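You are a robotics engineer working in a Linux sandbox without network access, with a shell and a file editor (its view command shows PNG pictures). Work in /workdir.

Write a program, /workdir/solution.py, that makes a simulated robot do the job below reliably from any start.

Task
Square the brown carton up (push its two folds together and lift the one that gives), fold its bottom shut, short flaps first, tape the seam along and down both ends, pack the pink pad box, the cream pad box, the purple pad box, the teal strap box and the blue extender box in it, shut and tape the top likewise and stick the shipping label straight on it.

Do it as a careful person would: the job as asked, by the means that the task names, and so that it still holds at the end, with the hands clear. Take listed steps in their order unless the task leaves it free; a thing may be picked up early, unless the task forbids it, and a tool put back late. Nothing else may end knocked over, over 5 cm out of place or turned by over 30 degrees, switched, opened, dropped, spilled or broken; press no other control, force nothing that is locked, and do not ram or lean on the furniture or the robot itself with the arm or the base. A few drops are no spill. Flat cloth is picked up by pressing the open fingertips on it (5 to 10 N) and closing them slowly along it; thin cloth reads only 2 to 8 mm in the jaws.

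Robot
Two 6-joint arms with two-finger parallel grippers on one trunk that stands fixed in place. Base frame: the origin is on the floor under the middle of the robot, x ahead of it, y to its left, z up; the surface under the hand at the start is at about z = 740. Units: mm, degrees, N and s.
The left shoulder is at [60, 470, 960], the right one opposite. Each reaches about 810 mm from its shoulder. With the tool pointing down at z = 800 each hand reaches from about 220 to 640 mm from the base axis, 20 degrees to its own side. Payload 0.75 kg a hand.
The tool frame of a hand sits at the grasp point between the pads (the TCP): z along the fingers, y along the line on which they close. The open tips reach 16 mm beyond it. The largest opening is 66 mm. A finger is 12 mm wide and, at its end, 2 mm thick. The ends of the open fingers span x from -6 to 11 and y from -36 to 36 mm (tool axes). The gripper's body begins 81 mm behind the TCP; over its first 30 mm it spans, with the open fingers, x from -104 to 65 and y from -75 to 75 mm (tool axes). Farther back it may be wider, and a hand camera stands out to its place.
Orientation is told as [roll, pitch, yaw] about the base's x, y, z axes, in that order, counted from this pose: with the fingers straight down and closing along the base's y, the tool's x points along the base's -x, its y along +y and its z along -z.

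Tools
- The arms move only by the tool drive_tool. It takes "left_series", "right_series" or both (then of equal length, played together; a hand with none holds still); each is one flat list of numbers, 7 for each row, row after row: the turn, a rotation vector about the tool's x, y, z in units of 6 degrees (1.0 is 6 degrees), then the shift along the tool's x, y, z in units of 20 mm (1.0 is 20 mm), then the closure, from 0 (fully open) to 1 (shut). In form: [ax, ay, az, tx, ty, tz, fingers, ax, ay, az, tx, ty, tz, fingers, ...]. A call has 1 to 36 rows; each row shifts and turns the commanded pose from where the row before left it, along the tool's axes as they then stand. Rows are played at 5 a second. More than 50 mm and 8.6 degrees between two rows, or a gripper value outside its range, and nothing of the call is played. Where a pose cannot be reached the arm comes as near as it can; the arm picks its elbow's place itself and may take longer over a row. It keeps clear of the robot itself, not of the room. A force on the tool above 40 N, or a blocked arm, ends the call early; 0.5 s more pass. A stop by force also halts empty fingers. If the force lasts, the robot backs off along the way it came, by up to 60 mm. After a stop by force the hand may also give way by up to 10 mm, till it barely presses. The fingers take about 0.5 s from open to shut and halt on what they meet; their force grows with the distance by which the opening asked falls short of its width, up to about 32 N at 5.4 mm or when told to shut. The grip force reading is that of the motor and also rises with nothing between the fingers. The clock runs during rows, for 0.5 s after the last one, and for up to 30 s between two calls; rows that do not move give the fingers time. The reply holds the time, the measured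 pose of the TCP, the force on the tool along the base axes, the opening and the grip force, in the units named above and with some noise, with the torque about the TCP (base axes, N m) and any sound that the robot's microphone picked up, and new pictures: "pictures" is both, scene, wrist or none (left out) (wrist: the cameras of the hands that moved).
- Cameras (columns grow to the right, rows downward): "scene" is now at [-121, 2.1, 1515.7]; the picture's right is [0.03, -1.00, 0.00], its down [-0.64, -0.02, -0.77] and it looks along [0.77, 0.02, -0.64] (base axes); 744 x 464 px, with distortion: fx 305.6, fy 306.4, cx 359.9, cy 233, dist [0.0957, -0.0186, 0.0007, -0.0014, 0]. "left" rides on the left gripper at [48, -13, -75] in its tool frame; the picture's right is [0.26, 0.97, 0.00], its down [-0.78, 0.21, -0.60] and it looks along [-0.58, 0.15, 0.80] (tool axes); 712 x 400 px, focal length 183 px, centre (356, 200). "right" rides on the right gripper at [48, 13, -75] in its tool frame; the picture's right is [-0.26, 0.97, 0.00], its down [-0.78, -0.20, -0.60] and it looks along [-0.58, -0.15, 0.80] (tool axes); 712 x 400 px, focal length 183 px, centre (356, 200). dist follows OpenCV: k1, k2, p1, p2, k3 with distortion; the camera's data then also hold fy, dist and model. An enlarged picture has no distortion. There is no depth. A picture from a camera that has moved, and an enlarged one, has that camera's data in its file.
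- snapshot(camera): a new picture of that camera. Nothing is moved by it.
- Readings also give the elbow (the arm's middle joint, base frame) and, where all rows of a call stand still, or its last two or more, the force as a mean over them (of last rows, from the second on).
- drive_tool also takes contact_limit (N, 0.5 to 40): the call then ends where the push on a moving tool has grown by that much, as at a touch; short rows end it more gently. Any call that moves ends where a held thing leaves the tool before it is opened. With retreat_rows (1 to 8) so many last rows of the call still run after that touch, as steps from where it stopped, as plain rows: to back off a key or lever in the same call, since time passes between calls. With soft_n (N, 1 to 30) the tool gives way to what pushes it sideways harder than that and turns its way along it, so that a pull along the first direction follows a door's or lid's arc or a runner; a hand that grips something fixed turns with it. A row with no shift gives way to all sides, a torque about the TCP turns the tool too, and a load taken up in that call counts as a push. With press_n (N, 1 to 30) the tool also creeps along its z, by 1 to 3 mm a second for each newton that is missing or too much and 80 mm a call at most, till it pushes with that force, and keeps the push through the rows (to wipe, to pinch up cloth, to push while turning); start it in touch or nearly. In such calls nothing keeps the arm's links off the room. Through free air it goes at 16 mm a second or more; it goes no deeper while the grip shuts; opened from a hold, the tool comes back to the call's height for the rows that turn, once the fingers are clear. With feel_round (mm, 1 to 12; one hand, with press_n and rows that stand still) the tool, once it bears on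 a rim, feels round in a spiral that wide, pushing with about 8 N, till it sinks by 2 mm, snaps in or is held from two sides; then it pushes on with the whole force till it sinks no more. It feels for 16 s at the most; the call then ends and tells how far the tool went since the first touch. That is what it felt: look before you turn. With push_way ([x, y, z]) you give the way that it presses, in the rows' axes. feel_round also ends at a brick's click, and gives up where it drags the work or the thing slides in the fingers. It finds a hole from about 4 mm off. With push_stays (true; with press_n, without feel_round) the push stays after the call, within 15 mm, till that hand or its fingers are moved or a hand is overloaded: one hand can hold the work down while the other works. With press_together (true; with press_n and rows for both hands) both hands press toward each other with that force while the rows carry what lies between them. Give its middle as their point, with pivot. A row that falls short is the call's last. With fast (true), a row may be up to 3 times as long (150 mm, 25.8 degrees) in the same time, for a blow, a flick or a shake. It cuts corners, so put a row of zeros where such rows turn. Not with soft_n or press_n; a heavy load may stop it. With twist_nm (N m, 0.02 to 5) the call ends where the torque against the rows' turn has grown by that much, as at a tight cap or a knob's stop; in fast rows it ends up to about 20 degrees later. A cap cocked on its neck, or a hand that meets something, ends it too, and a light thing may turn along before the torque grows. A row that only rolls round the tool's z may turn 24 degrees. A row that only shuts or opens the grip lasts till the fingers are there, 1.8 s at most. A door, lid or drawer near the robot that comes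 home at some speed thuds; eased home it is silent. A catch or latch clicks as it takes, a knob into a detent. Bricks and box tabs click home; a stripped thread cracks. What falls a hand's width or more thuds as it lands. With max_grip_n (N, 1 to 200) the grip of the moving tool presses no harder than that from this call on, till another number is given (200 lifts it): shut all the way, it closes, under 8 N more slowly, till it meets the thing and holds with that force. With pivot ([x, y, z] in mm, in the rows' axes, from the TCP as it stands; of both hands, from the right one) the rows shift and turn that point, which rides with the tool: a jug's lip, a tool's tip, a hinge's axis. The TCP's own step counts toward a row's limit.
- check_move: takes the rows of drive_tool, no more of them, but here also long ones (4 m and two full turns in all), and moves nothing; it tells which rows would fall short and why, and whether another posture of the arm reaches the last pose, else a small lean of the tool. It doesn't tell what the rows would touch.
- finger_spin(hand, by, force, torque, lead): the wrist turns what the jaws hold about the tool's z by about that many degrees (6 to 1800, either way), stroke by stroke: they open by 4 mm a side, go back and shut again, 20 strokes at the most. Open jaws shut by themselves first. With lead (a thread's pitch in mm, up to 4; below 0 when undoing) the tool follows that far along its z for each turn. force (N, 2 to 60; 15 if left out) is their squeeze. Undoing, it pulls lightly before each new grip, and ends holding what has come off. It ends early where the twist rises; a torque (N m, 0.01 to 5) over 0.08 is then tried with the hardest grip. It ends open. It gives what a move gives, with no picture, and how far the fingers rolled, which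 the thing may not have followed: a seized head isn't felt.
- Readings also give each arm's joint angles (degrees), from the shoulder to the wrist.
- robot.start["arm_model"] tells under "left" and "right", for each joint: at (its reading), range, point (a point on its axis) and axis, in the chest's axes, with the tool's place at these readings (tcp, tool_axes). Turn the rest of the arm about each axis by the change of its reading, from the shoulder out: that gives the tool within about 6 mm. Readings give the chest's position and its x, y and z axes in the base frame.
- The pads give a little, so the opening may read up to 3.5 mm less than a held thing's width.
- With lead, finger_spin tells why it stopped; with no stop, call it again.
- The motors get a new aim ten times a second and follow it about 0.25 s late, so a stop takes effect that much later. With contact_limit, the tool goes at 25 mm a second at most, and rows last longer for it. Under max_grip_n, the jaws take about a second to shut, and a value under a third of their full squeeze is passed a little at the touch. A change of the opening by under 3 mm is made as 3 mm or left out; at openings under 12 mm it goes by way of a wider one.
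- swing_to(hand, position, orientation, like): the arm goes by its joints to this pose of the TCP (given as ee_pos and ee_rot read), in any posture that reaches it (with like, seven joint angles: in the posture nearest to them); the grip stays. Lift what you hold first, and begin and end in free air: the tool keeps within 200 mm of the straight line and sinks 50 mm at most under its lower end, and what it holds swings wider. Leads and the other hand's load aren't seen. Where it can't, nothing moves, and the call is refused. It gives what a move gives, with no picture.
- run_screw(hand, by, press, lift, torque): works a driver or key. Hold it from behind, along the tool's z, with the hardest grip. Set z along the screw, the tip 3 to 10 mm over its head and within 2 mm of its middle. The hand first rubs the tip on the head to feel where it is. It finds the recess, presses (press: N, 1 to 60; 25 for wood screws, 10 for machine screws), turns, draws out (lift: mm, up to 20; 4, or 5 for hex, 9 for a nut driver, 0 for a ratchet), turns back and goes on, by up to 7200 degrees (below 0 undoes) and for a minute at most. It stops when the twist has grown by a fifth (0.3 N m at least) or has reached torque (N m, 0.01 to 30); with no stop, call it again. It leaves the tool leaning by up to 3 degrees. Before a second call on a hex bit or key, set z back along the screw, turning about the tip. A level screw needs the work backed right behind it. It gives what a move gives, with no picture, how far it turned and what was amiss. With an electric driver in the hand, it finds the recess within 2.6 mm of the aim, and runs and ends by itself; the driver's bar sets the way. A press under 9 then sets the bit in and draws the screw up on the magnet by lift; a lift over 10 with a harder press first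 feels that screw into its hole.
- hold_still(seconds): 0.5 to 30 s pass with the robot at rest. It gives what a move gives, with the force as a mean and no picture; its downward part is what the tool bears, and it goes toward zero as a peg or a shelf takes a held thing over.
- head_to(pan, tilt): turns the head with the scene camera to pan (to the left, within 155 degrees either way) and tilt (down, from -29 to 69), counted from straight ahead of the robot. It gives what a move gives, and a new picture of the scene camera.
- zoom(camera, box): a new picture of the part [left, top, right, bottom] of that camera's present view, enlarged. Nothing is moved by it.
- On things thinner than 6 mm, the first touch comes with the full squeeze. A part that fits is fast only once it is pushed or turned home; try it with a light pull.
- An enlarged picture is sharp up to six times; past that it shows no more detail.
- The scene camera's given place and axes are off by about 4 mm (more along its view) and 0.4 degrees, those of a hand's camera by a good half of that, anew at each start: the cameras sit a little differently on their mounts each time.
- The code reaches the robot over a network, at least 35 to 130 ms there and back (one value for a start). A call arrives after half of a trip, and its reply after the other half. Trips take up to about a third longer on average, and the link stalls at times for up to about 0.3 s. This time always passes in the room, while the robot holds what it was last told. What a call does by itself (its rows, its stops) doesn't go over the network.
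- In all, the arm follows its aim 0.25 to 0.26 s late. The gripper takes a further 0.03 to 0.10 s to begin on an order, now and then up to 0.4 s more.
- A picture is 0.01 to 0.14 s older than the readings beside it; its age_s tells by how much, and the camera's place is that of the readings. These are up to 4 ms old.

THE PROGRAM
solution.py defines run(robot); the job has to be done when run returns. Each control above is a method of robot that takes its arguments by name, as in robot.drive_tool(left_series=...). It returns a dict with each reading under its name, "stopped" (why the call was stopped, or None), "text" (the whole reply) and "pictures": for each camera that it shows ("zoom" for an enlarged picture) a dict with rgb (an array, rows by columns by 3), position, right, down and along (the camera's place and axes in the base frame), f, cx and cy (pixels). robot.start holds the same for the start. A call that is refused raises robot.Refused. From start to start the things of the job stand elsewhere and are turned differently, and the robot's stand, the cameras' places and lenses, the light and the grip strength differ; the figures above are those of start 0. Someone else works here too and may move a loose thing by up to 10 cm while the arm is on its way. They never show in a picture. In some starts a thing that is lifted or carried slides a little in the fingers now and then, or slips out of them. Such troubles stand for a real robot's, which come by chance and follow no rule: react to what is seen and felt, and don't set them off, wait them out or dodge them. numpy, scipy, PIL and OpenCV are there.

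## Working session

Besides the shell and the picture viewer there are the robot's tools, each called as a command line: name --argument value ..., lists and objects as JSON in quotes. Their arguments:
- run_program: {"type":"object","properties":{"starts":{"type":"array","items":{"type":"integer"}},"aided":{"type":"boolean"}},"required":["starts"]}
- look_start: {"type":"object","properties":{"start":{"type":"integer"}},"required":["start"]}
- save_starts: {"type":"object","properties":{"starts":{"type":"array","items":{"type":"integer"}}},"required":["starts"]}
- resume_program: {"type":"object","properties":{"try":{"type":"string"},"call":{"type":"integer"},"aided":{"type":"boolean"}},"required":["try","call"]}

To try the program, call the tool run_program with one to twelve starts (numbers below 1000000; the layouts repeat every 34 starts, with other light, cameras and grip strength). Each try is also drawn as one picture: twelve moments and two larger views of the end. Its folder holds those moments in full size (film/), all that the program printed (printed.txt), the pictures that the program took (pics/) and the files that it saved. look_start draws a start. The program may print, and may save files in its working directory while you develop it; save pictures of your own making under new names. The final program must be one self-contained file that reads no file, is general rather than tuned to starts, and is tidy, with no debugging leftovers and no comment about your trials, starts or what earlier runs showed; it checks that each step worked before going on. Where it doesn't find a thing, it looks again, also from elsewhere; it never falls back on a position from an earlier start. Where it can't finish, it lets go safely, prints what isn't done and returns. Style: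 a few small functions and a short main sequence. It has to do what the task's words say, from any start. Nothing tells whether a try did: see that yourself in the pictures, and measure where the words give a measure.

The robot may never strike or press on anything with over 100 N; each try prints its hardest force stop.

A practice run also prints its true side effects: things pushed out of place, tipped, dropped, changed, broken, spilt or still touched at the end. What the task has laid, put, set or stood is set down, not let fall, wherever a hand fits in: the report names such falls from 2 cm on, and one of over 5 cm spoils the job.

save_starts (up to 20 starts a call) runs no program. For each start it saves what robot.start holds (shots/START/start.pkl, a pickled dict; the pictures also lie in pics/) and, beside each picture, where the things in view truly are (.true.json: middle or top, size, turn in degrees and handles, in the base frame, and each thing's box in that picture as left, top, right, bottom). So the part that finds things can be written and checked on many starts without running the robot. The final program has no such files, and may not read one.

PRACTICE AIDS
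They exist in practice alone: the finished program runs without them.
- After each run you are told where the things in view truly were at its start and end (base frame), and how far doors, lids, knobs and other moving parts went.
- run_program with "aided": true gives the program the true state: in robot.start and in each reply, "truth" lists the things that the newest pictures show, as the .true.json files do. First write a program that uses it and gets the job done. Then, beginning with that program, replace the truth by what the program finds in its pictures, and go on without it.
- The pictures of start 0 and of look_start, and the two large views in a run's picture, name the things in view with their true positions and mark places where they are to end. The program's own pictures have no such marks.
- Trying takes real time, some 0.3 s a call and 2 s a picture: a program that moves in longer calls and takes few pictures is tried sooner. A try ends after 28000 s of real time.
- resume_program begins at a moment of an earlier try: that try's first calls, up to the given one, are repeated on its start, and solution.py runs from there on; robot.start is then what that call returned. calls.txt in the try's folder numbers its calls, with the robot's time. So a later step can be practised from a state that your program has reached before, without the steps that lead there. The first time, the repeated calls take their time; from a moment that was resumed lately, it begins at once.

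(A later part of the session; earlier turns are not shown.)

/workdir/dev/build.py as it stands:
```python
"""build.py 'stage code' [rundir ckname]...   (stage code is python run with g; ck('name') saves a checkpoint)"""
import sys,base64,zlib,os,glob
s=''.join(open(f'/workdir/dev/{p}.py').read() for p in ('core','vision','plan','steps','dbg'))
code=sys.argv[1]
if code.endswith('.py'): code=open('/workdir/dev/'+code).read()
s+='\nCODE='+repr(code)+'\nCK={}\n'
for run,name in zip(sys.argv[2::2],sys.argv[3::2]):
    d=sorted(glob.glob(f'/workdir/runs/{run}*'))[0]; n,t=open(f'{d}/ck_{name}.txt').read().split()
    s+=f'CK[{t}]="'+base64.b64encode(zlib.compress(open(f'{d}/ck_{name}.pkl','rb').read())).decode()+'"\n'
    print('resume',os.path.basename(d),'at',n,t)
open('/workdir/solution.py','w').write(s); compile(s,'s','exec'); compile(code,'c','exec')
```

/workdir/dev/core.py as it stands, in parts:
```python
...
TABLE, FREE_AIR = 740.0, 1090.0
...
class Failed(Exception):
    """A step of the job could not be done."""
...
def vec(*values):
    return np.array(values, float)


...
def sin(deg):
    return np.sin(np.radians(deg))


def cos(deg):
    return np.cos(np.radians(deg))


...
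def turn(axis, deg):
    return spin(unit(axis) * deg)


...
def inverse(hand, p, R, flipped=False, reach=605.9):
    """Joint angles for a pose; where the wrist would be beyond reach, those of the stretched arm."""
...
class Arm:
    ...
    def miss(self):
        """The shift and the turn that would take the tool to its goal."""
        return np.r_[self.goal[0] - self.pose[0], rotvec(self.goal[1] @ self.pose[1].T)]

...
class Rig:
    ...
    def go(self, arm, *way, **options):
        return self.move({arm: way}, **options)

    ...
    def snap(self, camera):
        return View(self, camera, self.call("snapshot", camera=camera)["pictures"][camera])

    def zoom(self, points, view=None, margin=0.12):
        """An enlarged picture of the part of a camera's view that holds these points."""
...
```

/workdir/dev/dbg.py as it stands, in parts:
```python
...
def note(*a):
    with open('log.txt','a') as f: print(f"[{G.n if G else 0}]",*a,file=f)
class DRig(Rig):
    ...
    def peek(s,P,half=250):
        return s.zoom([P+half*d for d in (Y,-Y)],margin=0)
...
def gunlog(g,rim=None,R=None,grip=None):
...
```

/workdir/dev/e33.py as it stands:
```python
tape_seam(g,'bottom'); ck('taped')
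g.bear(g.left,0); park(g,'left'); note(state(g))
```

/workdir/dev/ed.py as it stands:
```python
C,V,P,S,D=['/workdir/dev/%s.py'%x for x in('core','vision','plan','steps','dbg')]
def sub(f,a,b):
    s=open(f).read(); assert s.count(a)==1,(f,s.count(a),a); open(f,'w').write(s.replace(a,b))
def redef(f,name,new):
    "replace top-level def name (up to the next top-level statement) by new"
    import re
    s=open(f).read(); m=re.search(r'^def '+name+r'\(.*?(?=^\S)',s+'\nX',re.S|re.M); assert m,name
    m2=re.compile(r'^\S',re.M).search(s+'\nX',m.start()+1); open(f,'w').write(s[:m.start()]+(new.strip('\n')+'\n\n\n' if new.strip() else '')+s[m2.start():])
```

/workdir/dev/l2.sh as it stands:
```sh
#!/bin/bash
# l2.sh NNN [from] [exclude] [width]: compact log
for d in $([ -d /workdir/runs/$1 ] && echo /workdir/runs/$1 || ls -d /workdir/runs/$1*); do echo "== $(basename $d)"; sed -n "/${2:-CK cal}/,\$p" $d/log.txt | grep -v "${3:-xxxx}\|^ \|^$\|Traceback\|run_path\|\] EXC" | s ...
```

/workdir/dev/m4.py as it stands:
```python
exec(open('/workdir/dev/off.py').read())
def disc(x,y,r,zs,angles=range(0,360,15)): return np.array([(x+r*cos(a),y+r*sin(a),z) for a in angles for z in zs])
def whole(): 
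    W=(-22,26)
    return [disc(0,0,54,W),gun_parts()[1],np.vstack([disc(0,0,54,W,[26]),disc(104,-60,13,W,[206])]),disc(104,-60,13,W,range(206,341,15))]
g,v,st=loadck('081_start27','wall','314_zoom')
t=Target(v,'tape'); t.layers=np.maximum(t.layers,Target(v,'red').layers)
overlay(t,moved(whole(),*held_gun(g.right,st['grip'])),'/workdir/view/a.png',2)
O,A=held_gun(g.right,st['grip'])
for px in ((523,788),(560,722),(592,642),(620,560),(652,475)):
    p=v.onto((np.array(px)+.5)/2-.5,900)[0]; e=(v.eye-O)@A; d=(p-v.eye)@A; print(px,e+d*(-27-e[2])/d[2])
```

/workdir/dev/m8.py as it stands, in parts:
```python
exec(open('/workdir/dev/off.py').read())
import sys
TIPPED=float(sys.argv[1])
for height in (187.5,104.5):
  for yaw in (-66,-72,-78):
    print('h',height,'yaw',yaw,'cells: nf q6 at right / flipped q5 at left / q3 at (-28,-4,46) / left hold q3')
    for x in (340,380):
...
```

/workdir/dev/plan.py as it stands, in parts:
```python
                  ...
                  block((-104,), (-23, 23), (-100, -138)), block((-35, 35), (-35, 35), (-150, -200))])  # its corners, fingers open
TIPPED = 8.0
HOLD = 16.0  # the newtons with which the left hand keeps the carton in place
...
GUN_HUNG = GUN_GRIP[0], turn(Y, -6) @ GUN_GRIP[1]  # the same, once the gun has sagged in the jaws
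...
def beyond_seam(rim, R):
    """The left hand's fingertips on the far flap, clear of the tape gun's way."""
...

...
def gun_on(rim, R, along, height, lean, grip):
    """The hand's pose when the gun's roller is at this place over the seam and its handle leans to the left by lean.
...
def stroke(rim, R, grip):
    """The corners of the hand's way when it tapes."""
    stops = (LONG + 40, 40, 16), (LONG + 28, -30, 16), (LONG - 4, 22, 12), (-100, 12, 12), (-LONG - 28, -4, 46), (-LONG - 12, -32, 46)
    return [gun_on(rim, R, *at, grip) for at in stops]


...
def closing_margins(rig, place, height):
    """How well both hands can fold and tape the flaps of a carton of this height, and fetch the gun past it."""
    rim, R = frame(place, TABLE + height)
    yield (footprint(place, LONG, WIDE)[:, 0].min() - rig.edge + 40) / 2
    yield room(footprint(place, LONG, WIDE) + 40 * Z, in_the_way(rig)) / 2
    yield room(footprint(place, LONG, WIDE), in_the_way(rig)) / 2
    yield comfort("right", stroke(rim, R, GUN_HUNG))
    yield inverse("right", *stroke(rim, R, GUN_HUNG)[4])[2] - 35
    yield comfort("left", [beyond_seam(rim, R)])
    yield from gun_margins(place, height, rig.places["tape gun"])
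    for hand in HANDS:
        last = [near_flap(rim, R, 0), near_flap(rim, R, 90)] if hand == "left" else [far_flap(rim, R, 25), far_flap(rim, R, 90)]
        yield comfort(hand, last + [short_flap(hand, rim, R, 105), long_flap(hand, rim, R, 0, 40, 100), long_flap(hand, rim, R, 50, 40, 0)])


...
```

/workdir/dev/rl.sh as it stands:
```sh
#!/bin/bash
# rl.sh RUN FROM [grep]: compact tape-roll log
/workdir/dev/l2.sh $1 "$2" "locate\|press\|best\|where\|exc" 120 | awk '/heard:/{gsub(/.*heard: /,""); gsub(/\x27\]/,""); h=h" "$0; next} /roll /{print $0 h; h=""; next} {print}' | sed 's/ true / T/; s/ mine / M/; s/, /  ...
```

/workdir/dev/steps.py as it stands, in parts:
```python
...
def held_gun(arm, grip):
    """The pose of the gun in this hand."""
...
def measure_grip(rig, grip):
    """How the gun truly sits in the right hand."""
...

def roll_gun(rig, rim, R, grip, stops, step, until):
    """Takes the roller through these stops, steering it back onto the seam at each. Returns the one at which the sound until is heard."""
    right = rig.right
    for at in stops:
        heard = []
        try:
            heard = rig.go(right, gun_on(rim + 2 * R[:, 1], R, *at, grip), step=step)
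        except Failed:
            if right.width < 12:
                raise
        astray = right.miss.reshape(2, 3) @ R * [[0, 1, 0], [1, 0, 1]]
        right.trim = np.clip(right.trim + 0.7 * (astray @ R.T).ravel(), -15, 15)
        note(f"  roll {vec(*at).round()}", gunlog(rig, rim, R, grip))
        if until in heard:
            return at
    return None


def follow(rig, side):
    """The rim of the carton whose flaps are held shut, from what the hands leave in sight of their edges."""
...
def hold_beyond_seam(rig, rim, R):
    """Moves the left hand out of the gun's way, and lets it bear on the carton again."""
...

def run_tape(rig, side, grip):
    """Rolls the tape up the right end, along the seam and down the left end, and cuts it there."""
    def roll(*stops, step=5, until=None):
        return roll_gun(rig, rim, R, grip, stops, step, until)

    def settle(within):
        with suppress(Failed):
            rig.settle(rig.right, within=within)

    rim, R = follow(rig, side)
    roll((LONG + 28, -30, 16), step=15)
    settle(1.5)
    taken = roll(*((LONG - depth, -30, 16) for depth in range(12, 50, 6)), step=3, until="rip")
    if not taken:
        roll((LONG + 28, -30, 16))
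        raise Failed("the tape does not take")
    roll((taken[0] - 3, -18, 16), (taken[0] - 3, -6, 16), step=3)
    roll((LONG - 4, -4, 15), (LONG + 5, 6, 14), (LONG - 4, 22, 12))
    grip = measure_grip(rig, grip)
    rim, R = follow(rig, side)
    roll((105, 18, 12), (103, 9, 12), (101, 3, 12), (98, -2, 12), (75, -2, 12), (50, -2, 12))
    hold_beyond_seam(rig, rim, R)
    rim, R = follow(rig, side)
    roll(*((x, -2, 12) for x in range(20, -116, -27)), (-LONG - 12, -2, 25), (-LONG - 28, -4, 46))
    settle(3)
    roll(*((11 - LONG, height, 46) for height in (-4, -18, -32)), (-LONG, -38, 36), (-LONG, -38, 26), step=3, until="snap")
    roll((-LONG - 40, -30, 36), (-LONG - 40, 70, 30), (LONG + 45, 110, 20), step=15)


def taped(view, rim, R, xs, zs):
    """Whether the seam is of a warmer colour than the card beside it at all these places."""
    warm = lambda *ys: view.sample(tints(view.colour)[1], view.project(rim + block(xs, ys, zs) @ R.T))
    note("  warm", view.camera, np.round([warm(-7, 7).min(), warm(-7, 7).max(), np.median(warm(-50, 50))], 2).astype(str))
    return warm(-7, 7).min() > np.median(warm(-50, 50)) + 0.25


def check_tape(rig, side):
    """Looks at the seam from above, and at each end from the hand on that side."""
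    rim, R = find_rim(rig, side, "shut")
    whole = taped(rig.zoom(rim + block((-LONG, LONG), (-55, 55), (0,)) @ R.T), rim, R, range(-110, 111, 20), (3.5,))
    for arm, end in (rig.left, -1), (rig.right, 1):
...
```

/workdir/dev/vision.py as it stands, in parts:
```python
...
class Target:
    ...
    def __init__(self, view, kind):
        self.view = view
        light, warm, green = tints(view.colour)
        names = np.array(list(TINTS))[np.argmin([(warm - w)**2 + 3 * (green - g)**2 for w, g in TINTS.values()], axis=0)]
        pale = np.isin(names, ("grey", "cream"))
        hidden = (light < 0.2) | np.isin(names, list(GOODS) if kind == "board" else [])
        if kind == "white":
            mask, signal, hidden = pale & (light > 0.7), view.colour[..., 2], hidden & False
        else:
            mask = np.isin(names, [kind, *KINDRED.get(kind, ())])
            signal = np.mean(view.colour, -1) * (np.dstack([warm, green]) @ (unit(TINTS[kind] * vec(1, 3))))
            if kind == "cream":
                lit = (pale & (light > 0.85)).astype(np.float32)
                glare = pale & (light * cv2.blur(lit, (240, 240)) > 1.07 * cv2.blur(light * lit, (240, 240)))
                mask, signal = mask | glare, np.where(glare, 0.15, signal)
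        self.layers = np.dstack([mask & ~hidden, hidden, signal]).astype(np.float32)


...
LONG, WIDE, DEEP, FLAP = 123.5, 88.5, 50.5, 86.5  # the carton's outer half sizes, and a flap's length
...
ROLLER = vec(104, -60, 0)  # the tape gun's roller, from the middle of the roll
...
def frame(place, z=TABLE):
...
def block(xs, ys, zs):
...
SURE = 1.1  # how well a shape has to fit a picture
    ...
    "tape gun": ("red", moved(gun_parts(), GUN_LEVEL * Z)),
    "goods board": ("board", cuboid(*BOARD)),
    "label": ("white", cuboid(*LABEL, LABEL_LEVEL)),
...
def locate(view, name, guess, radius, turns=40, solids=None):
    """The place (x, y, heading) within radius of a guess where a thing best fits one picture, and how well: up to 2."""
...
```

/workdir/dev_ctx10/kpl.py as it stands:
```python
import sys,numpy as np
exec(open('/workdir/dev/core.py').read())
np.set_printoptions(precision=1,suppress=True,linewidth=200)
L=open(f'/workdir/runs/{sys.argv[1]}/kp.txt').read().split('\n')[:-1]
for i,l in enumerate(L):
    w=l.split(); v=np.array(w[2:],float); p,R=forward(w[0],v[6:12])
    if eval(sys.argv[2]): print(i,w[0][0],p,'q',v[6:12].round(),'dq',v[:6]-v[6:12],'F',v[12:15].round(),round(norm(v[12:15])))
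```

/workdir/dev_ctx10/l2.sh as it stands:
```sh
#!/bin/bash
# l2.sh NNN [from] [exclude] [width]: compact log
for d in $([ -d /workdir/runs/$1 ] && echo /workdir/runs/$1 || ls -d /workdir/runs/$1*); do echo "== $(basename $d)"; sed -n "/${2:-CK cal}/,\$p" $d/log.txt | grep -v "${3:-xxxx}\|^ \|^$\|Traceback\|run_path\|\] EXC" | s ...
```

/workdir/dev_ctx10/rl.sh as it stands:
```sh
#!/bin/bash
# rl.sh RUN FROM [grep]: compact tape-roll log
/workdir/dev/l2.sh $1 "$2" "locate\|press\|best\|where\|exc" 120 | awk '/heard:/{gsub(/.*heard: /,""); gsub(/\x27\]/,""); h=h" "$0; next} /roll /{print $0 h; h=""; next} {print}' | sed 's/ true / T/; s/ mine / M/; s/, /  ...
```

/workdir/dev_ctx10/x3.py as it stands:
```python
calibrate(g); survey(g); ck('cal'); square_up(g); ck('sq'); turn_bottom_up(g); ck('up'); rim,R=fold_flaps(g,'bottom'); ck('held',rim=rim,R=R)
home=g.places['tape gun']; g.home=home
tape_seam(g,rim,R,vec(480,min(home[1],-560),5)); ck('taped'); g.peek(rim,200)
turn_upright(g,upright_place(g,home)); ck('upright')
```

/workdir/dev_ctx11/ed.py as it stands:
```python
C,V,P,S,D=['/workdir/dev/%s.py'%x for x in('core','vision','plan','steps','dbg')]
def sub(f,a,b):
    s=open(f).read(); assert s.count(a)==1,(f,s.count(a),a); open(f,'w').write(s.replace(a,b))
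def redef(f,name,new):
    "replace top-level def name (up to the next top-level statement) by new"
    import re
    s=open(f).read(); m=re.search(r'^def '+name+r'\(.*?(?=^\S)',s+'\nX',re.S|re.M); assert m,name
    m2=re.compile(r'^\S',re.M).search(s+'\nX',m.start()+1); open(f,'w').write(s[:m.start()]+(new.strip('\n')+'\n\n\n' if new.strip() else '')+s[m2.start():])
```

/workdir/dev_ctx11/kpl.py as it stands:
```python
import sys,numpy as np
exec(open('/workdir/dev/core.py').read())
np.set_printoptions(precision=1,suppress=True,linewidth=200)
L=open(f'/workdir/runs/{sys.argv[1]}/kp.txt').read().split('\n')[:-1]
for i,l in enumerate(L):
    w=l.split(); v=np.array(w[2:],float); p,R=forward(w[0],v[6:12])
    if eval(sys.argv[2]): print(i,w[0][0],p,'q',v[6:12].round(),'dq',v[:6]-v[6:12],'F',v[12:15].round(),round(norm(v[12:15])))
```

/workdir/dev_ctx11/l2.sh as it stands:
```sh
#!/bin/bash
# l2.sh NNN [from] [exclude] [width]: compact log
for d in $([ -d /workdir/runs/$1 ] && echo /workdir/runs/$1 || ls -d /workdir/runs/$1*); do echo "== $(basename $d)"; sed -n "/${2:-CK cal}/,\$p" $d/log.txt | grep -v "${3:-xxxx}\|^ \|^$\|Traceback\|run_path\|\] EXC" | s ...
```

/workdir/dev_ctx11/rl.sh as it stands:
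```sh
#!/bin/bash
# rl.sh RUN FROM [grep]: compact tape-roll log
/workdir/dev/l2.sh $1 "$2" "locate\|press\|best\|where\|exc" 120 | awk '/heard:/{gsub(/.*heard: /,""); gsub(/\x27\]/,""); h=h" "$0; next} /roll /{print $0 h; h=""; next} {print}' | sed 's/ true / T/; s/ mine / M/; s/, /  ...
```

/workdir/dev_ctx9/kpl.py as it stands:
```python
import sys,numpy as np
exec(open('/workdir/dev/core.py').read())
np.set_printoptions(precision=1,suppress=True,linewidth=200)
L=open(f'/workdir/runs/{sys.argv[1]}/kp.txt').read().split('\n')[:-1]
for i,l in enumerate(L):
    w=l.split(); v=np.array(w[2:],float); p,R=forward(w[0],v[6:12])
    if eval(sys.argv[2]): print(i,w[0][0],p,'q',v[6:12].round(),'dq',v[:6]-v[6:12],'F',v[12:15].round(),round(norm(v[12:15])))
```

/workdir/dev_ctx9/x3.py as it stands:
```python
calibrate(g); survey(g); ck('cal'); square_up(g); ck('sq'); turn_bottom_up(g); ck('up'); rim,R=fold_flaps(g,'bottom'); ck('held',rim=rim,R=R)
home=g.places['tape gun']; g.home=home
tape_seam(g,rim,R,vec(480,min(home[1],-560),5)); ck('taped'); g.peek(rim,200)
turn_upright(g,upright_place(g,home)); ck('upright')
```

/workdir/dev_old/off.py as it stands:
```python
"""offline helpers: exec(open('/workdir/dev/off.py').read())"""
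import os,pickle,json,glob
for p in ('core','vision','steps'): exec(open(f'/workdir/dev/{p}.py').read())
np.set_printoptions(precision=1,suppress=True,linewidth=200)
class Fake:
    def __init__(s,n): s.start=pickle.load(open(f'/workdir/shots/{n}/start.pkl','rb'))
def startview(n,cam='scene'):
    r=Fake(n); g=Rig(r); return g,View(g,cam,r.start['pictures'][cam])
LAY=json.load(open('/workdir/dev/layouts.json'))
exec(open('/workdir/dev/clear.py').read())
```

```bash
cd /workdir; python3 dev/m4.py; python3 dev/x3.py 082; grep -h "follow\|C \[" runs/082_start27/log.txt | cut -c1-60,95-200 | sed -n '1p;2p;$p'
```

```text
(523, 788) [111.8 -67.3 -27. ]
(560, 722) [ 69.3 -55.4 -27. ]
(592, 642) [ 19.3 -49.2 -27. ]
(620, 560) [-28.2 -45.9 -27. ]
(652, 475) [-72.6 -41.3 -27. ]
082_start27 app Ty 1 d[-4. -2. -3.] Rw Ty 9 d[12.  3. -3.] w 23.8
[274]   roll [152. -30.  10.] w 21.8 lean 9 tilt -2 miss [0. [150.   3. -34.] F 5 C [302.0, -244.0] -76.0
[277]   roll [132. -30.  10.] w 21.8 lean 10 tilt -1 miss [-mine [136.   9. -29.] F 16 C [302.0, -244.0] -76.0
[283]   roll [ 96. -30.  10.] w 23.8 lean 20 tilt 1 miss [-7ine [110.   6. -28.] F 19 C [303.0, -243.0] -76.0
```

```bash
cd /workdir
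python3 - <<'E'
exec(open('dev/ed.py').read())
sub(P,"(LONG + 40, 40, 16), (LONG + 28, -30, 16), (LONG - 4, 22, 12)","(LONG + 30, 40, 20), (LONG + 25, -30, 9), (LONG - 4, 22, 14)")
sub(S,"""    roll((LONG + 28, -30, 16), step=15)""","""    roll((LONG + 25, -30, 9), step=15)""")
sub(S,"""((LONG - depth, -30, 16) for depth in range(12, 50, 6))""","""((LONG - depth, -30, 9) for depth in range(0, 40, 6))""")
sub(S,"""        roll((LONG + 28, -30, 16))
""","""        roll((LONG + 25, -30, 9))
""")
sub(S,"""    roll((taken[0] - 3, -18, 16), (taken[0] - 3, -6, 16), step=3)
    roll((LONG - 4, -4, 15), (LONG + 5, 6, 14), (LONG - 4, 22, 12))""","""    roll((taken[0] - 3, -18, 9), (taken[0] - 3, -6, 9), step=3)
    roll((LONG - 4, -4, 10), (LONG + 5, 6, 12), (LONG - 4, 22, 14))""")
sub(S,"rim + 2 * R[:, 1]","rim")
E
python3 dev/m8.py 8 | head -9; python3 dev/build.py e33.py 083_start8 held_bottom 083_start24 held_bottom 083_start27 held_bottom 083_start1 held_bottom 083_start21 held_bottom 083_start23 held_bottom >/dev/null
```

```text
h 187.5 yaw -66 cells: nf q6 at right / flipped q5 at left / q3 at (-28,-4,46) / left hold q3
340  | -164  -98  48 L 95 | -177  -96  62 L 89 | -192  -94  74 L 82 | -208  -93  83 L 74
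380  | -172  -94  49 L 87 | -184  -92  63 L 80 | -198  -90  74 L 73 | -211  -89  84 L 64
h 187.5 yaw -72 cells: nf q6 at right / flipped q5 at left / q3 at (-28,-4,46) / left hold q3
340  | -148 -105  21 L 87 | -159 -101  48 L 81 | -173  -99  62 L 73 | -189  -97  74 L 64
380  | -155 -102  18 L 78 | -166  -97  47 L 70 | -179  -95  62 L 62 | -193  -93  73 L 52
h 187.5 yaw -78 cells: nf q6 at right / flipped q5 at left / q3 at (-28,-4,46) / left hold q3
340  | -139 -109  13 L 78 | -144 -107  24 L 70 | -155 -103  49 L 61 | -170 -101  63 L 51
380  | -143 -105  13 L 66 | -149 -105  15 L 58 | -161 -100  47 L 47 | -174  -97  61 L 30
```

resume_program --try "083_start27" --call 249 --aided true

```text
start 27: the program ran to its end; ended at 461 s after 77 calls; force stops 0; side effects: order gun is still touched; picture: runs/086_start27/film.png
truly, at the start (base frame, mm): pink pad box middle [562.0, 152.0, 767.0], turned -2.0 degrees; brown carton inside top [426.0, -123.0, 828.0], turned -100.0 degrees; cream pad box middle [418.0, 161.0, 767.0], turned -7.0 degrees; purple pad box middle [602.0, 63.0, 767.0], turned -4.0 degrees; teal strap box middle [479.0, 71.0, 764.0], turned -1.0 degrees; blue extender box middle [368.0, 78.0, 764.0], turned -8.0 degrees; shipping label middle [685.0, -367.0, 815.0], turned -98.0 degrees; goods board middle [490.0, 113.0, 744.0], turned -94.0 degrees; brown carton left bottom flap middle [387.0, -81.0, 749.0], turned to 0.0 degrees (shut 90.0, open 0.0); brown carton back bottom flap middle [348.0, -282.0, 752.0], turned to 0.0 degrees (shut 90.0, open 0.0); brown carton front bottom flap middle [377.0, -115.0, 742.0], turned to 0.0 degrees (shut 90.0, open 0.0); brown carton left wall middle [476.0, -97.0, 749.0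], turned to 2.0 degrees (shut 90.0, open 0.0); brown carton back wall middle [440.0, -299.0, 752.0], turned to 178.0 degrees (shut 90.0, open 0.0); brown carton left top flap middle [564.0, -112.0, 749.0], turned to 0.0 degrees (shut 90.0, open 0.0); brown carton back top flap middle [532.0, -315.0, 752.0], turned to 0.0 degrees (shut 90.0, open 0.0); brown carton front top flap middle [562.0, -148.0, 742.0], turned to 0.0 degrees (shut 90.0, open 0.0)
truly, at the end (base frame, mm): brown carton middle [305.0, -221.0, 876.0], turned -76.0 degrees; pink pad box middle [567.0, 163.0, 767.0], turned -1.0 degrees; brown carton inside top [389.0, -200.0, 921.0], turned -76.0 degrees; cream pad box middle [422.0, 170.0, 767.0], turned -6.0 degrees; purple pad box middle [607.0, 75.0, 767.0], turned -3.0 degrees; teal strap box middle [485.0, 89.0, 764.0], turned -1.0 degrees; blue extender box middle [373.0, 87.0, 764.0], turned -7.0 degrees; shipping label middle [685.0, -367.0, 815.0], turned -98.0 degrees; red tape gun middle [432.0, -343.0, 1192.0], turned -88.0 degrees; brown carton right bottom flap middle [406.0, -275.0, 923.0], turned to 89.8 degrees (shut 90.0, open 0.0); brown carton back bottom flap middle [431.0, -187.0, 927.0], turned to 90.1 degrees (shut 90.0, open 0.0); brown carton front bottom flap middle [347.0, -211.0, 927.0], turned to 90.1 degrees (shut 90.0, open 0.0); brown carton right wall middle [418.0, -317.0, 876.0], turned to 91.1 degrees (shut 90.0, open 0.0); brown carton left bottom flap middle [371.0, -122.0, 923.0], turned to 89.8 degrees (shut 90.0, open 0.0); brown carton back wall middle [473.0, -177.0, 876.0], turned to 88.9 degrees (shut 90.0, open 0.0); brown carton left wall middle [360.0, -80.0, 876.0], turned to 91.1 degrees (shut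 90.0, open 0.0)
truly, parts that move: brown carton left bottom flap turns from 90 (shut) to 0 (open) degrees: 0 at the start, 0 to 90 on the way, 89.8 at the end; brown carton back bottom flap turns from 90 (shut) to 0 (open) degrees: 0 at the start, 0 to 90.3 on the way, 90.1 at the end; brown carton front bottom flap turns from 90 (shut) to 0 (open) degrees: 0 at the start, 0 to 90.3 on the way, 90.1 at the end; brown carton left wall turns from 90 (shut) to 0 (open) degrees: 2 at the start, 2 to 91.1 on the way, 91.1 at the end; brown carton back wall turns from 90 (shut) to 0 (open) degrees: 178 at the start, 88.9 to 178 on the way, 88.9 at the end; brown carton left top flap turns from 90 (shut) to 0 (open) degrees: 0 at the start, 0 to 0 on the way, 0 at the end; brown carton back top flap turns from 90 (shut) to 0 (open) degrees: 0 at the start, -1.6 to 0.5 on the way, 0.5 at the end; brown carton front top flap turns from 90 (shut) to 0 (open) degrees: 0 at the start, 0 to 3.9 on the way, 2.2 at the end
```

```bash
cd /workdir; dev/rl.sh 086 "." | cut -c1-130
```

```text
== 086_start27
[250] follow [386 -198.5 -76.3] 0.48 
[254] seen [554.1 -577 -2.1] [552.6 -576.3 -2.3] OLD [520 -582 769] yaw -2 tilt 0
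[261] at gun pivot 0.3 O-err [6.7 3.1 2 ] w 45.8 
[265] grip [-4.9 1.5 -2.2 -0.1 -4.8 0.3] 0.76 pivot 0.1 O-err [1.2 2.4 0.3] w 21.8 
[270] grip [3.3 -2.3 -0.5 -0.4 -0.6 0.1] 0.63 pivot 0.9 O-err [1.3 -3.9 -0.8] w 21.8 
[271] follow [386.3 -198.3 -76.3] 0.47 
[272] [148 -30 9] w 21.8 l 9 t -2 m [0 1 4] T[142 -4 -36] M[148 -2 -34] F 14
[275] [124 -30 9] w 22.1 l 12 t -1 m [-5 -1 -1] T[134 -0 -31] M[135 1 -29] F 18
[276] [118 -30 9] w 22.4 l 14 t -0 m [-5 -0 -1] T[133 0 -32] M[129 0 -29] F 18
[277] [112 -30 9] w 22.8 l 15 t 0 m [-6 0 -1] T[132 1 -32] M[124 -0 -29] F 18
[278] [106 -30 9] w 23.3 l 17 t 0 m [-6 0 -1] T[133 2 -32] M[118 -0 -29] F 20
[279] [100 -30 9] w 23.8 l 19 t -0 m [-6 -0 -1] T[134 1 -32] M[113 -0 -29] F 18 rip
[280] [96 -18 9] w 24.1 l 20 t 0 m [-6 0 2] T[134 1 -22] M[110 -1 -20] F 16
[281] [96 -6 9] w 24.2 l 20 t 1 m [-5 -1 2] T[133 4 -9] M[109 0 -7] F 15 rip
[282] [120 -4 10] w 22.9 l 15 t 2 m [-2 -1 -0] T[132 9 -9] M[123 2 -4] F 13
[283] [128 6 12] w 22.4 l 15 t 4 m [-1 0 -0] T[134 11 0] M[129 0 6] F 13
[284] [120 22 14] w 22.4 l 16 t 4 m [1 2 -1] T[121 11 17] M[116 -1 23] F 18
[285] grip [-3.2 0.7 -0.1 1.9 -3.9 1.7] 0.57 pivot 0.3 O-err [2.4 -3.4 -0.7] w 22.4 
[286] follow [387.4 -198.6 -76.6] 0.35 
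[287] [105 18 12] w 22.4 l 12 t -1 m [2 -1 -0] T[99 -1 16] M[103 2 18] F 19
[288] [103 9 12] w 22.4 l 12 t -0 m [2 -2 -7] T[97 -1 13] M[102 5 16] F 16 rip
[289] [101 3 12] w 22.4 l 12 t 0 m [1 -0 -12] T[96 0 13] M[102 4 15] F 20
[290] [98 -2 12] w 22.4 l 13 t 0 m [-1 0 -17] T[97 0 13] M[102 5 15] F 20
[291] [75 -2 12] w 22.4 l 13 t -1 m [-4 2 -17] T[77 -4 13] M[81 -1 15] F 11 rip
[292] [50 -2 12] w 22.4 l 13 t -2 m [-4 -0 -17] T[53 -4 13] M[56 -1 15] F 12 rip
[301] bears C [303 -221 876] -76 tilt 90 back.b=90 back.wall=89 front.b=90 left.b=90 left.wall=91 right.b=90 L p[439.2
[302] follow [387.1 -199 -76.7] 0.31 
[303] [20 -2 12] w 22.4 l 12 t -2 m [-4 -1 -18] T[21 -5 13] M[26 1 16] F 11 rip
[304] [-7 -2 12] w 22.4 l 13 t -2 m [-5 -1 -17] T[-4 -5 14] M[-0 1 15] F 12 rip
[305] [-34 -2 12] w 22.4 l 13 t -2 m [-4 0 -17] T[-32 -6 14] M[-28 -0 16] F 13 rip
[306] [-61 -2 12] w 22.4 l 13 t -2 m [-4 -0 -17] T[-58 -8 14] M[-55 0 15] F 13 rip
[307] [-88 -2 12] w 22.4 l 12 t -3 m [-4 -1 -17] T[-87 -8 14] M[-83 1 15] F 14 rip
[308] [-115 -2 12] w 22.4 l 12 t -3 m [-6 0 -17] T[-113 -9 14] M[-108 -0 15] F 14 rip
[309] [-136 -2 25] w 22.1 l 23 t -5 m [1 5 2] T[-148 -23 -7] M[-137 -13 -4] F 29
[310] [-152 -4 46] w 22.1 l 44 t 2 m [-11 6 8] T[-150 -17 -20] M[-142 -7 -13] F 33
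[314] [-112 -4 46] w 22.1 l 45 t 3 m [20 -7 -8] T[-139 -2 -2] M[-133 7 4] F 19
[315] [-112 -18 46] w 22.1 l 45 t 2 m [19 -2 -4] T[-138 -11 -20] M[-132 2 -14] F 35
[316] [-112 -32 46] w 22.1 l 44 t 2 m [18 1 -2] T[-139 -14 -37] M[-132 -0 -30] F 38
[317] [-124 -38 36] w 22.1 l 35 t -0 m [17 -3 -2] T[-149 -12 -41] M[-139 2 -35] F 33
[318] [-124 -38 26] w 22.1 l 25 t -3 m [16 0 -3] T[-147 -14 -38] M[-138 -0 -34] F 28
[319] [-164 -30 36] w 22.1 l 34 t 0 m [7 5 -5] T[-181 -17 -31] M[-171 -4 -25] F 35
[320] [-164 70 30] w 22.1 l 29 t -2 m [-16 11 19] T[-155 -25 47] M[-145 -11 52] F 13
[321] [168 110 20] w 22.1 l 18 t -4 m [14 -14 -9] T[143 -3 116] M[155 13 119] F 16 snap
[321] CK taped t=454.3 C [305 -221 876] -76 tilt 90 back.b=90 back.wall=89 front.b=90 left.b=90 left.wall=91 right.b=9
[326] C [305 -221 876] -76 tilt 90 back.b=90 back.wall=89 front.b=90 left.b=90 left.wall=91 right.b=90 right.wall=91
```

```bash
cd /workdir; cat > dev/m8.py <<'E'
exec(open('/workdir/dev/off.py').read())
import sys
for TIPPED in eval(sys.argv[1]):
 print('TIPPED',TIPPED,'cells: flipped q4 max / q5 min / q3 at left / left hold q3;  y=-170,-200,-230,-260')
 for height in (187.5,104.5):
  for yaw in (-66,-72,-78):
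    for x in (360,):
        s=''
        for y in (-170,-200,-230,-260):
            rim,R=frame(vec(x,y,yaw),TABLE+height); st=stroke(rim,R,GUN_HUNG)
            q=[inverse('right',*p,True) for p in st]
            s+=f" | {max(a[3]%360 for a in q[:3]):4.0f} {min(a[4] for a in q):4.0f} {q[4][2]:3.0f} L{inverse('left',*beyond_seam(rim,R)[:2])[2]:3.0f}"
        print(int(height),yaw,s)
E
python3 dev/m8.py 8,16
```

```text
TIPPED 8 cells: flipped q4 max / q5 min / q3 at left / left hold q3;  y=-170,-200,-230,-260
187 -66  |  162  -96  49 L 91 |  171  -94  63 L 85 |  183  -92  74 L 78 |  194  -91  84 L 69
187 -72  |  150 -103  20 L 83 |  158  -99  48 L 76 |  168  -97  62 L 68 |  180  -95  74 L 58
187 -78  |  141 -107  13 L 72 |  146 -106  21 L 64 |  154 -101  48 L 55 |  165  -99  62 L 42
104 -66  |  142  -91  59 L 92 |  160  -89  71 L 85 |  186  -88  82 L 78 |  210  -86  91 L 70
104 -72  |  130  -97  42 L 83 |  137  -94  58 L 76 |  153  -92  71 L 68 |  180  -90  81 L 59
104 -78  |  127 -105  13 L 72 |  129 -100  42 L 65 |  134  -97  59 L 55 |  150  -94  71 L 43
TIPPED 16 cells: flipped q4 max / q5 min / q3 at left / left hold q3;  y=-170,-200,-230,-260
187 -66  |  162  -96  58 L 91 |  171  -95  70 L 85 |  183  -94  80 L 78 |  194  -94  89 L 69
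187 -72  |  150 -101  39 L 83 |  158  -99  57 L 76 |  168  -98  69 L 68 |  180  -97  80 L 58
187 -78  |  141 -107  13 L 72 |  146 -104  38 L 64 |  154 -102  56 L 55 |  165 -100  69 L 42
104 -66  |  142  -93  65 L 92 |  160  -92  77 L 85 |  186  -91  86 L 78 |  210  -90  95 L 70
104 -72  |  130  -98  50 L 83 |  137  -96  64 L 76 |  153  -95  76 L 68 |  180  -93  86 L 59
104 -78  |  127 -104  22 L 72 |  129 -101  49 L 65 |  134  -99  64 L 55 |  150  -97  75 L 43
```

```bash
cd /workdir; for r in 083_start23 074_start13 074_start10 083_start21; do dev/rl.sh $r "CK held_bottom" | grep -A11 -m1 "\[-115" | cut -c1-110; grep -m3 warm runs/$r/log.txt | tr '\n' ' '; echo; done
```

```text
[274] [-115 -2 12] w 21.8 l 14 t 2 m [-5 -0 -19] T[-101 6 13] M[-109 1 17] F 12 rip
[275] [-136 -2 25] w 21.8 l 24 t 2 m [1 5 -7] T[-134 -5 1] M[-139 -8 4] F 11
[276] [-152 -4 46] w 21.6 l 46 t 4 m [-1 0 0] T[-145 -1 -6] M[-152 -2 -6] F 29
[277] [-112 -4 46] w 21.6 l 44 t 6 m [11 6 4] T[-124 -3 -14] M[-131 -3 -13] F 33 rip
[278] [-112 -18 46] w 21.6 l 43 t 5 m [10 3 -0] T[-123 -1 -24] M[-131 0 -23] F 10 rip
[279] [-112 -32 46] w 21.6 l 43 t 5 m [10 1 -1] T[-125 0 -38] M[-131 1 -37] F 10
[280] [-124 -38 36] w 21.6 l 35 t 3 m [7 -3 3] T[-127 2 -44] M[-134 3 -42] F 26 rip snap
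[281] [-164 -30 36] w 21.6 l 36 t 3 m [-0 -5 2] T[-157 5 -35] M[-164 6 -33] F 27
[282] [-164 70 30] w 21.6 l 30 t 3 m [-0 -4 1] T[-157 5 67] M[-163 6 69] F 24
[283] [168 110 20] w 21.6 l 20 t -4 m [-1 -2 2] T[175 2 103] M[169 5 108] F 10
[299] grip [-5.3 -3.3 5.2 -1.3 -4.4 -0.8] 0.68 pivot 0.7 O-err [-0.3 -5.7 -1.5] w 21.6 
[302] down pivot -9.1 O-err [3.6 0.6 -17.4] w 21.6 [448 -578 770] yaw 5 tilt 2
[313]   warm scene ['1.1' '1.29' '0.48'] [316]   warm left ['1.07' '1.12' '0.53'] [322]   warm right ['1.07' '1.14' '0.56'] 
[236]   warm 0.93 1.29 [704]   warm 0.99 1.28 
[226]   warm 1.07 1.28 
[237] [-115 -2 12] w 22.6 l 16 t 3 m [-3 1 -18] T[-97 -1 13] M[-109 2 17] F 14 rip
[238] [-136 -2 25] w 21.9 l 25 t 1 m [2 4 -2] T[-134 -17 -4] M[-137 -8 -0] F 21
[239] [-152 -4 46] w 21.9 l 46 t 4 m [1 -0 -0] T[-150 -10 -8] M[-152 -1 -4] F 32
[240] [-112 -4 46] w 23.4 l 39 t 2 m [5 0 7] T[-133 -16 -27] M[-118 1 -11] F 29
[241] [-112 -18 46] w 23.4 l 40 t 2 m [4 0 -5] T[-132 -16 -29] M[-117 7 -12] F 23 snap rip snap
[242] [-164 -30 36] w 22.4 l 34 t 1 m [-1 -2 1] T[-166 -16 -40] M[-162 0 -31] F 26
[243] [-164 70 30] w 22.4 l 28 t 1 m [3 -1 7] T[-170 -14 55] M[-165 1 64] F 28
[244] [168 110 20] w 22.4 l 16 t -4 m [3 -1 -1] T[156 -9 105] M[167 4 111] F 15
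[260] grip [-7.6 -0.2 -0.6 -0.3 3.2 -0.1] 0.70 pivot 0.4 O-err [-8.7 -5 0.1] w 21.9 
[264] down pivot -2.4 O-err [-2.7 -3.4 -2.6] w 21.9 [437 -577 771] yaw 5 tilt 1
[275] warm scene ['1.12' '1.23' '0.47']
[278] warm left ['1.05' '1.08' '0.52']
[275]   warm scene ['1.12' '1.23' '0.47'] [278]   warm left ['1.05' '1.08' '0.52'] [284]   warm right ['1.21' '1.29' '0.55'] 
```

```bash
cd /workdir; python3 - <<'E'
exec(open('dev/ed.py').read())
sub(P,'TIPPED = 8.0','TIPPED = 14.0')
sub(P,"(LONG + 25, -30, 9)","(LONG + 25, -28, 9)")
sub(V,"""            mask, signal, hidden = pale & (light > 0.7), view.colour[..., 2], hidden & False
""","""            mask, signal, hidden = pale & (light > 0.7), view.colour[..., 2], hidden & False
        elif kind == "black":
            mask, signal, hidden = hidden, -light, hidden & False
""")
sub(V,'''    "goods board": ("board"''','''    "roller": ("black", None),
    "goods board": ("board"''')
redef(S,'roll_gun','''def roll_gun(rig, pose):
    """Takes the gun to a pose along the seam, and steers it so that it does not stray sideways. Returns the sounds heard."""
    right, heard = rig.right, []
    try:
        heard = rig.go(right, pose, step=5)
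    except Failed:
        if right.width < 12:
            raise
    R = frame(rig.places["carton"])[1]
    astray = right.miss.reshape(2, 3) @ R * [[0, 1, 0], [1, 0, 1]]
    right.trim = np.clip(right.trim + 0.7 * (astray @ R.T).ravel(), -15, 15)
    return heard


def watch_roller(rig, rim, grip):
    """The grip, allowing for how far the gun has swung sideways in the jaws: the roller's black end shows it."""
    origin, axes = held_gun(rig.right, grip)
    end = vec(*(origin + axes @ (ROLLER + 29 * Z))[:2], 0)
    disc = np.array([axes @ vec(12.5 * cos(a), 12.5 * sin(a), 0) + (rim[2] + 16 - TABLE) * Z for a in range(0, 360, 30)])
    place, quality = locate(rig.zoom(end + block((-60, 60), (-60, 60), (rim[2],))), "roller", end, 30, 0, [disc])
    aside = (place - end)[:2] @ axes[:2, 2] * (quality > SURE)
    note(f"  aside {-aside:.0f} q {quality:.2f}")
    return grip[0], turn(Y, np.degrees(aside / 180)) @ grip[1]
''')
redef(S,'run_tape','''def run_tape(rig, side, grip):
    """Rolls the tape up the right end, along the seam and down the left end, and cuts it there."""
    def roll(*stops, until=None, twist=0):
        """Takes the roller through these stops, with the hand twisted against the jaws' give. Tells whether that sound was heard."""
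        for at in stops:
            heard = roll_gun(rig, gun_on(rim, R, *at, (grip[0], grip[1] @ turn(Z, twist))))
            note(f"  roll {vec(*at).round()}", gunlog(rig, rim, R, grip))
            if until in heard:
                return True
        return False

    def settle(within):
        with suppress(Failed):
            rig.settle(rig.right, within=within)

    rim, R = follow(rig, side)
    roll((LONG + 25, -28, 9))
    settle(1.5)
    for twist in range(0, 22, 3):
        if roll((LONG, -28, 9), until="rip", twist=twist):
            break
    else:
        roll((LONG + 25, -28, 9))
        raise Failed("the tape does not take")
    roll((LONG - 3, -17, 9), (LONG - 3, -6, 9), twist=twist)
    roll((LONG - 4, -4, 10), (LONG + 5, 6, 12), (LONG - 4, 22, 14))
    grip = measure_grip(rig, grip)
    rim, R = follow(rig, side)
    roll((105, 18, 12), (103, 9, 12), (101, 3, 12), (98, -2, 12))
    for along in (75, 50, 20, -7, -34, -61, -88, -112):
        if along == 20:
            hold_beyond_seam(rig, rim, R)
            rim, R = follow(rig, side)
        grip = watch_roller(rig, rim, grip)
        roll((along, -2, 12))
    rig.right.trim = np.zeros(6)
    roll((-LONG - 12, 6, 25), (-LONG - 26, -4, 46))
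    settle(3)
    roll(*((11 - LONG, height, 46) for height in (-4, -18, -32)), (-LONG, -38, 36), (-LONG, -38, 26), until="snap")
    rig.go(rig.right, *(gun_on(rim, R, *at, grip) for at in ((-LONG - 35, -30, 36), (-LONG - 35, 70, 30), (LONG + 45, 110, 20))), step=15)
''')
sub(P,"(-LONG - 28, -4, 46)","(-LONG - 26, -4, 46)")
sub(P,"""    return [gun_on(rim, R, *at, grip) for at in stops]
""","""    poses = [gun_on(rim, R, *at, grip) for at in stops]
    return [*poses[:2], gun_on(rim, R, LONG, -28, 9, (grip[0], grip[1] @ turn(Z, 20))), *poses[2:]]
""")
sub(P,"stroke(rim, R, GUN_HUNG)[4])","stroke(rim, R, GUN_HUNG)[-2])")
E
sed -i 's/q\[4\]\[2\]/q[-2][2]/' dev/m8.py
python3 dev/build.py e33.py 083_start8 held_bottom 083_start24 held_bottom 083_start27 held_bottom 083_start1 held_bottom 083_start21 held_bottom 083_start23 held_bottom >/dev/null
```

```text
(no output)
```

resume_program --try "083_start27" --call 249 --aided true

```text
start 27: the program ran to its end; ended at 452 s after 80 calls; force stops 0; side effects: order gun is still touched; picture: runs/087_start27/film.png
truly, at the start (base frame, mm): pink pad box middle [562.0, 152.0, 767.0], turned -2.0 degrees; brown carton inside top [426.0, -123.0, 828.0], turned -100.0 degrees; cream pad box middle [418.0, 161.0, 767.0], turned -7.0 degrees; purple pad box middle [602.0, 63.0, 767.0], turned -4.0 degrees; teal strap box middle [479.0, 71.0, 764.0], turned -1.0 degrees; blue extender box middle [368.0, 78.0, 764.0], turned -8.0 degrees; shipping label middle [685.0, -367.0, 815.0], turned -98.0 degrees; goods board middle [490.0, 113.0, 744.0], turned -94.0 degrees; brown carton left bottom flap middle [387.0, -81.0, 749.0], turned to 0.0 degrees (shut 90.0, open 0.0); brown carton back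 bottom flap middle [348.0, -282.0, 752.0], turned to 0.0 degrees (shut 90.0, open 0.0); brown carton front bottom flap middle [377.0, -115.0, 742.0], turned to 0.0 degrees (shut 90.0, open 0.0); brown carton left wall middle [476.0, -97.0, 749.0], turned to 2.0 degrees (shut 90.0, open 0.0); brown carton back wall middle [440.0, -299.0, 752.0], turned to 178.0 degrees (shut 90.0, open 0.0); brown carton left top flap middle [564.0, -112.0, 749.0], turned to 0.0 degrees (shut 90.0, open 0.0); brown carton back top flap middle [532.0, -315.0, 752.0], turned to 0.0 degrees (shut 90.0, open 0.0); brown carton front top flap middle [562.0, -148.0, 742.0], turned to 0.0 degrees (shut 90.0, open 0.0)
truly, at the end (base frame, mm): brown carton middle [307.0, -220.0, 876.0], turned -76.0 degrees; pink pad box middle [567.0, 163.0, 767.0], turned -1.0 degrees; brown carton inside top [392.0, -200.0, 921.0], turned -76.0 degrees; cream pad box middle [422.0, 170.0, 767.0], turned -6.0 degrees; purple pad box middle [607.0, 75.0, 767.0], turned -3.0 degrees; teal strap box middle [485.0, 89.0, 764.0], turned -1.0 degrees; blue extender box middle [373.0, 87.0, 764.0], turned -7.0 degrees; shipping label middle [685.0, -367.0, 815.0], turned -98.0 degrees; red tape gun middle [424.0, -356.0, 1189.0], turned -99.0 degrees; brown carton right bottom flap middle [409.0, -275.0, 923.0], turned to 89.9 degrees (shut 90.0, open 0.0); brown carton back bottom flap middle [433.0, -186.0, 927.0], turned to 90.2 degrees (shut 90.0, open 0.0); brown carton front bottom flap middle [349.0, -210.0, 927.0], turned to 90.2 degrees (shut 90.0, open 0.0); brown carton left bottom flap middle [374.0, -122.0, 923.0], turned to 89.9 degrees (shut 90.0, open 0.0); brown carton back wall middle [475.0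, -176.0, 876.0], turned to 89.0 degrees (shut 90.0, open 0.0); brown carton left wall middle [363.0, -80.0, 876.0], turned to 91.0 degrees (shut 90.0, open 0.0)
truly, parts that move: brown carton left bottom flap turns from 90 (shut) to 0 (open) degrees: 0 at the start, 0 to 90 on the way, 89.9 at the end; brown carton back bottom flap turns from 90 (shut) to 0 (open) degrees: 0 at the start, 0 to 90.3 on the way, 90.2 at the end; brown carton front bottom flap turns from 90 (shut) to 0 (open) degrees: 0 at the start, 0 to 90.3 on the way, 90.2 at the end; brown carton left wall turns from 90 (shut) to 0 (open) degrees: 2 at the start, 2 to 91.1 on the way, 91 at the end; brown carton back wall turns from 90 (shut) to 0 (open) degrees: 178 at the start, 88.9 to 178 on the way, 89 at the end; brown carton left top flap turns from 90 (shut) to 0 (open) degrees: 0 at the start, 0 to 0 on the way, 0 at the end; brown carton back top flap turns from 90 (shut) to 0 (open) degrees: 0 at the start, -1 to 2.2 on the way, 2.2 at the end; brown carton front top flap turns from 90 (shut) to 0 (open) degrees: 0 at the start, 0 to 3.9 on the way, 1.6 at the end
```

```bash
cd /workdir; dev/rl.sh 087 "at gun" | cut -c1-130; python3 dev/kpl.py 087 "w[0]=='right' and i>22 and i<30" | cut -c1-70
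```

```text
== 087_start27
[260] at gun pivot -0.5 O-err [3.7 2.2 -0.9] w 45.8 
[264] grip [-2.7 1.2 -1.1 -0.1 -5.6 0.2] 0.75 pivot 1.1 O-err [1.9 3 1.4] w 21.8 
[269] grip [2.9 -2 -0.3 -0.3 -0.5 0.3] 0.63 pivot 1.1 O-err [1.2 -3.5 -0.3] w 21.8 
[270] follow [386.3 -198.4 -76.3] 0.46 
[271] [148 -28 9] w 21.8 l 9 t -1 m [-1 0 3] T[142 -4 -33] M[148 -2 -31] F 13
[275] [124 -28 9] w 22.1 l 12 t 0 m [-4 -1 -1] T[133 1 -30] M[134 1 -27] F 17
[276] [124 -28 9] w 22.5 l 12 t -0 m [-5 -1 -1] T[133 2 -30] M[129 2 -27] F 17
[277] [124 -28 9] w 23.1 l 13 t -1 m [-4 -0 -0] T[134 2 -31] M[121 3 -27] F 15
[278] [124 -28 9] w 23.8 l 12 t -0 m [-4 -0 -0] T[133 3 -31] M[115 3 -27] F 13
[279] [124 -28 9] w 24.4 l 13 t 0 m [-6 -1 -1] T[136 6 -31] M[109 8 -25] F 6 rip
[280] [120 -17 9] w 25 l 13 t -1 m [-5 0 2] T[134 0 -23] M[106 5 -17] F 15
[281] [120 -6 9] w 25 l 13 t -0 m [-4 1 1] T[134 2 -11] M[104 7 -6] F 16 rip
[282] [120 -4 10] w 22.9 l 15 t 7 m [-2 1 0] T[133 22 -10] M[123 0 -4] F 13
[283] [128 6 12] w 22.8 l 16 t 7 m [0 -1 1] T[137 22 -0] M[128 2 5] F 16
[284] [120 22 14] w 22.6 l 17 t 7 m [1 1 -0] T[124 20 17] M[117 -1 22] F 18
[285] grip [-4.7 0.6 -0.8 3.2 -7.5 2 ] 0.64 pivot 0.3 O-err [1.7 -4.5 -0.4] w 22.6 
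[286] follow [387.4 -198.3 -76.4] 0.38 
[287] [105 18 12] w 22.6 l 12 t -1 m [2 -1 -1] T[98 -1 16] M[103 2 19] F 18
[288] [103 9 12] w 22.6 l 12 t 0 m [2 -2 -7] T[96 -2 13] M[101 4 16] F 16 rip
[289] [101 3 12] w 22.8 l 12 t 1 m [1 -0 -13] T[96 -1 13] M[101 5 16] F 19
[290] [98 -2 12] w 22.8 l 13 t 0 m [-1 0 -17] T[96 -3 13] M[100 4 15] F 22
[291] aside -1 q 1.46
[292] [75 -2 12] w 22.8 l 14 t -1 m [-4 2 -17] T[79 -4 13] M[81 -1 15] F 12 rip
[293] aside -0 q 1.47
[294] [50 -2 12] w 22.8 l 14 t -1 m [-3 -0 -17] T[53 -2 13] M[56 -0 15] F 10 rip
[303] bears C [304 -221 876] -76 tilt 90 back.b=90 back.wall=89 front.b=90 left.b=90 left.wall=91 right.b=90 L p[438.2
[304] follow [388 -198.9 -76.8] 0.30 
[305] aside 0 q 1.30
[306] [20 -2 12] w 22.8 l 14 t -1 m [-4 -1 -17] T[24 -2 13] M[26 1 15] F 13 rip
[307] aside -1 q 1.33
[308] [-7 -2 12] w 22.8 l 13 t -1 m [-5 -2 -17] T[-2 -1 13] M[-0 2 15] F 13 rip
[309] aside -1 q 1.37
[310] [-34 -2 12] w 22.8 l 13 t -1 m [-4 0 -17] T[-31 -4 13] M[-28 -1 15] F 12 rip
[311] aside -0 q 1.37
[312] [-61 -2 12] w 22.8 l 13 t -0 m [-4 1 -17] T[-59 -2 14] M[-55 -2 15] F 13 rip
[313] aside -0 q 1.37
[314] [-88 -2 12] w 22.8 l 13 t -1 m [-3 -1 -17] T[-87 -2 14] M[-84 -1 15] F 15 rip
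[315] aside -0 q 1.31
[316] [-112 -2 12] w 22.8 l 13 t -1 m [-4 0 -17] T[-111 -3 13] M[-108 0 15] F 14 rip
[317] [-136 6 25] w 22.4 l 23 t -5 m [2 1 5] T[-148 -16 -2] M[-139 -4 1] F 30
[318] [-150 -4 46] w 22.4 l 44 t 6 m [-0 0 7] T[-158 -11 -20] M[-151 -1 -12] F 18
[321] [-112 -4 46] w 22.4 l 42 t 6 m [10 2 0] T[-139 -14 -18] M[-126 1 -6] F 37 rip
[322] [-112 -18 46] w 22.4 l 41 t 6 m [8 1 -5] T[-139 -15 -28] M[-126 -0 -16] F 2 rip
[323] [-112 -32 46] w 22.4 l 42 t 6 m [10 -0 -12] T[-139 -15 -34] M[-126 4 -22] F 25 snap
[324] CK taped t=445.2 C [307 -220 877] -76 tilt 90 back.b=90 back.wall=89 front.b=90 left.b=90 left.wall=91 right.b=9
[329] C [307 -220 876] -76 tilt 90 back.b=90 back.wall=89 front.b=90 left.b=90 left.wall=91 right.b=90 right.wall=91Traceback (most recent call last):
  File "/workdir/dev/kpl.py", line 4, in <module>
    L=open(f'/workdir/runs/{sys.argv[1]}/kp.txt').read().split('\n')[:-1]
      ~~~~^^^^^^^^^^^^^^^^^^^^^^^^^^^^^^^^^^^^^^^
FileNotFoundError: [Errno 2] No such file or directory: '/workdir/runs/087/kp.txt'
```

```bash
cd /workdir; sed -i 's#open(f./workdir/runs/{sys.argv\[1\]}/kp.txt.)#open(__import__("glob").glob(f"/workdir/runs/{sys.argv[1]}*/kp.txt")[0])#' dev/kpl.py
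python3 - <<'E'
exec(open('dev/ed.py').read())
sub(S,"""    settle(3)
""","""    settle(3)
    note("  tipped", gunlog(rig, rim, R, grip)); rig.peek(rim - 170 * R[:, 0] + 40 * Z, 130); rig.snap("left")
""")
E
python3 dev/build.py e33.py 083_start8 held_bottom 083_start24 held_bottom 083_start27 held_bottom 083_start1 held_bottom 083_start21 held_bottom 083_start23 held_bottom >/dev/null
```

```text
(no output)
```

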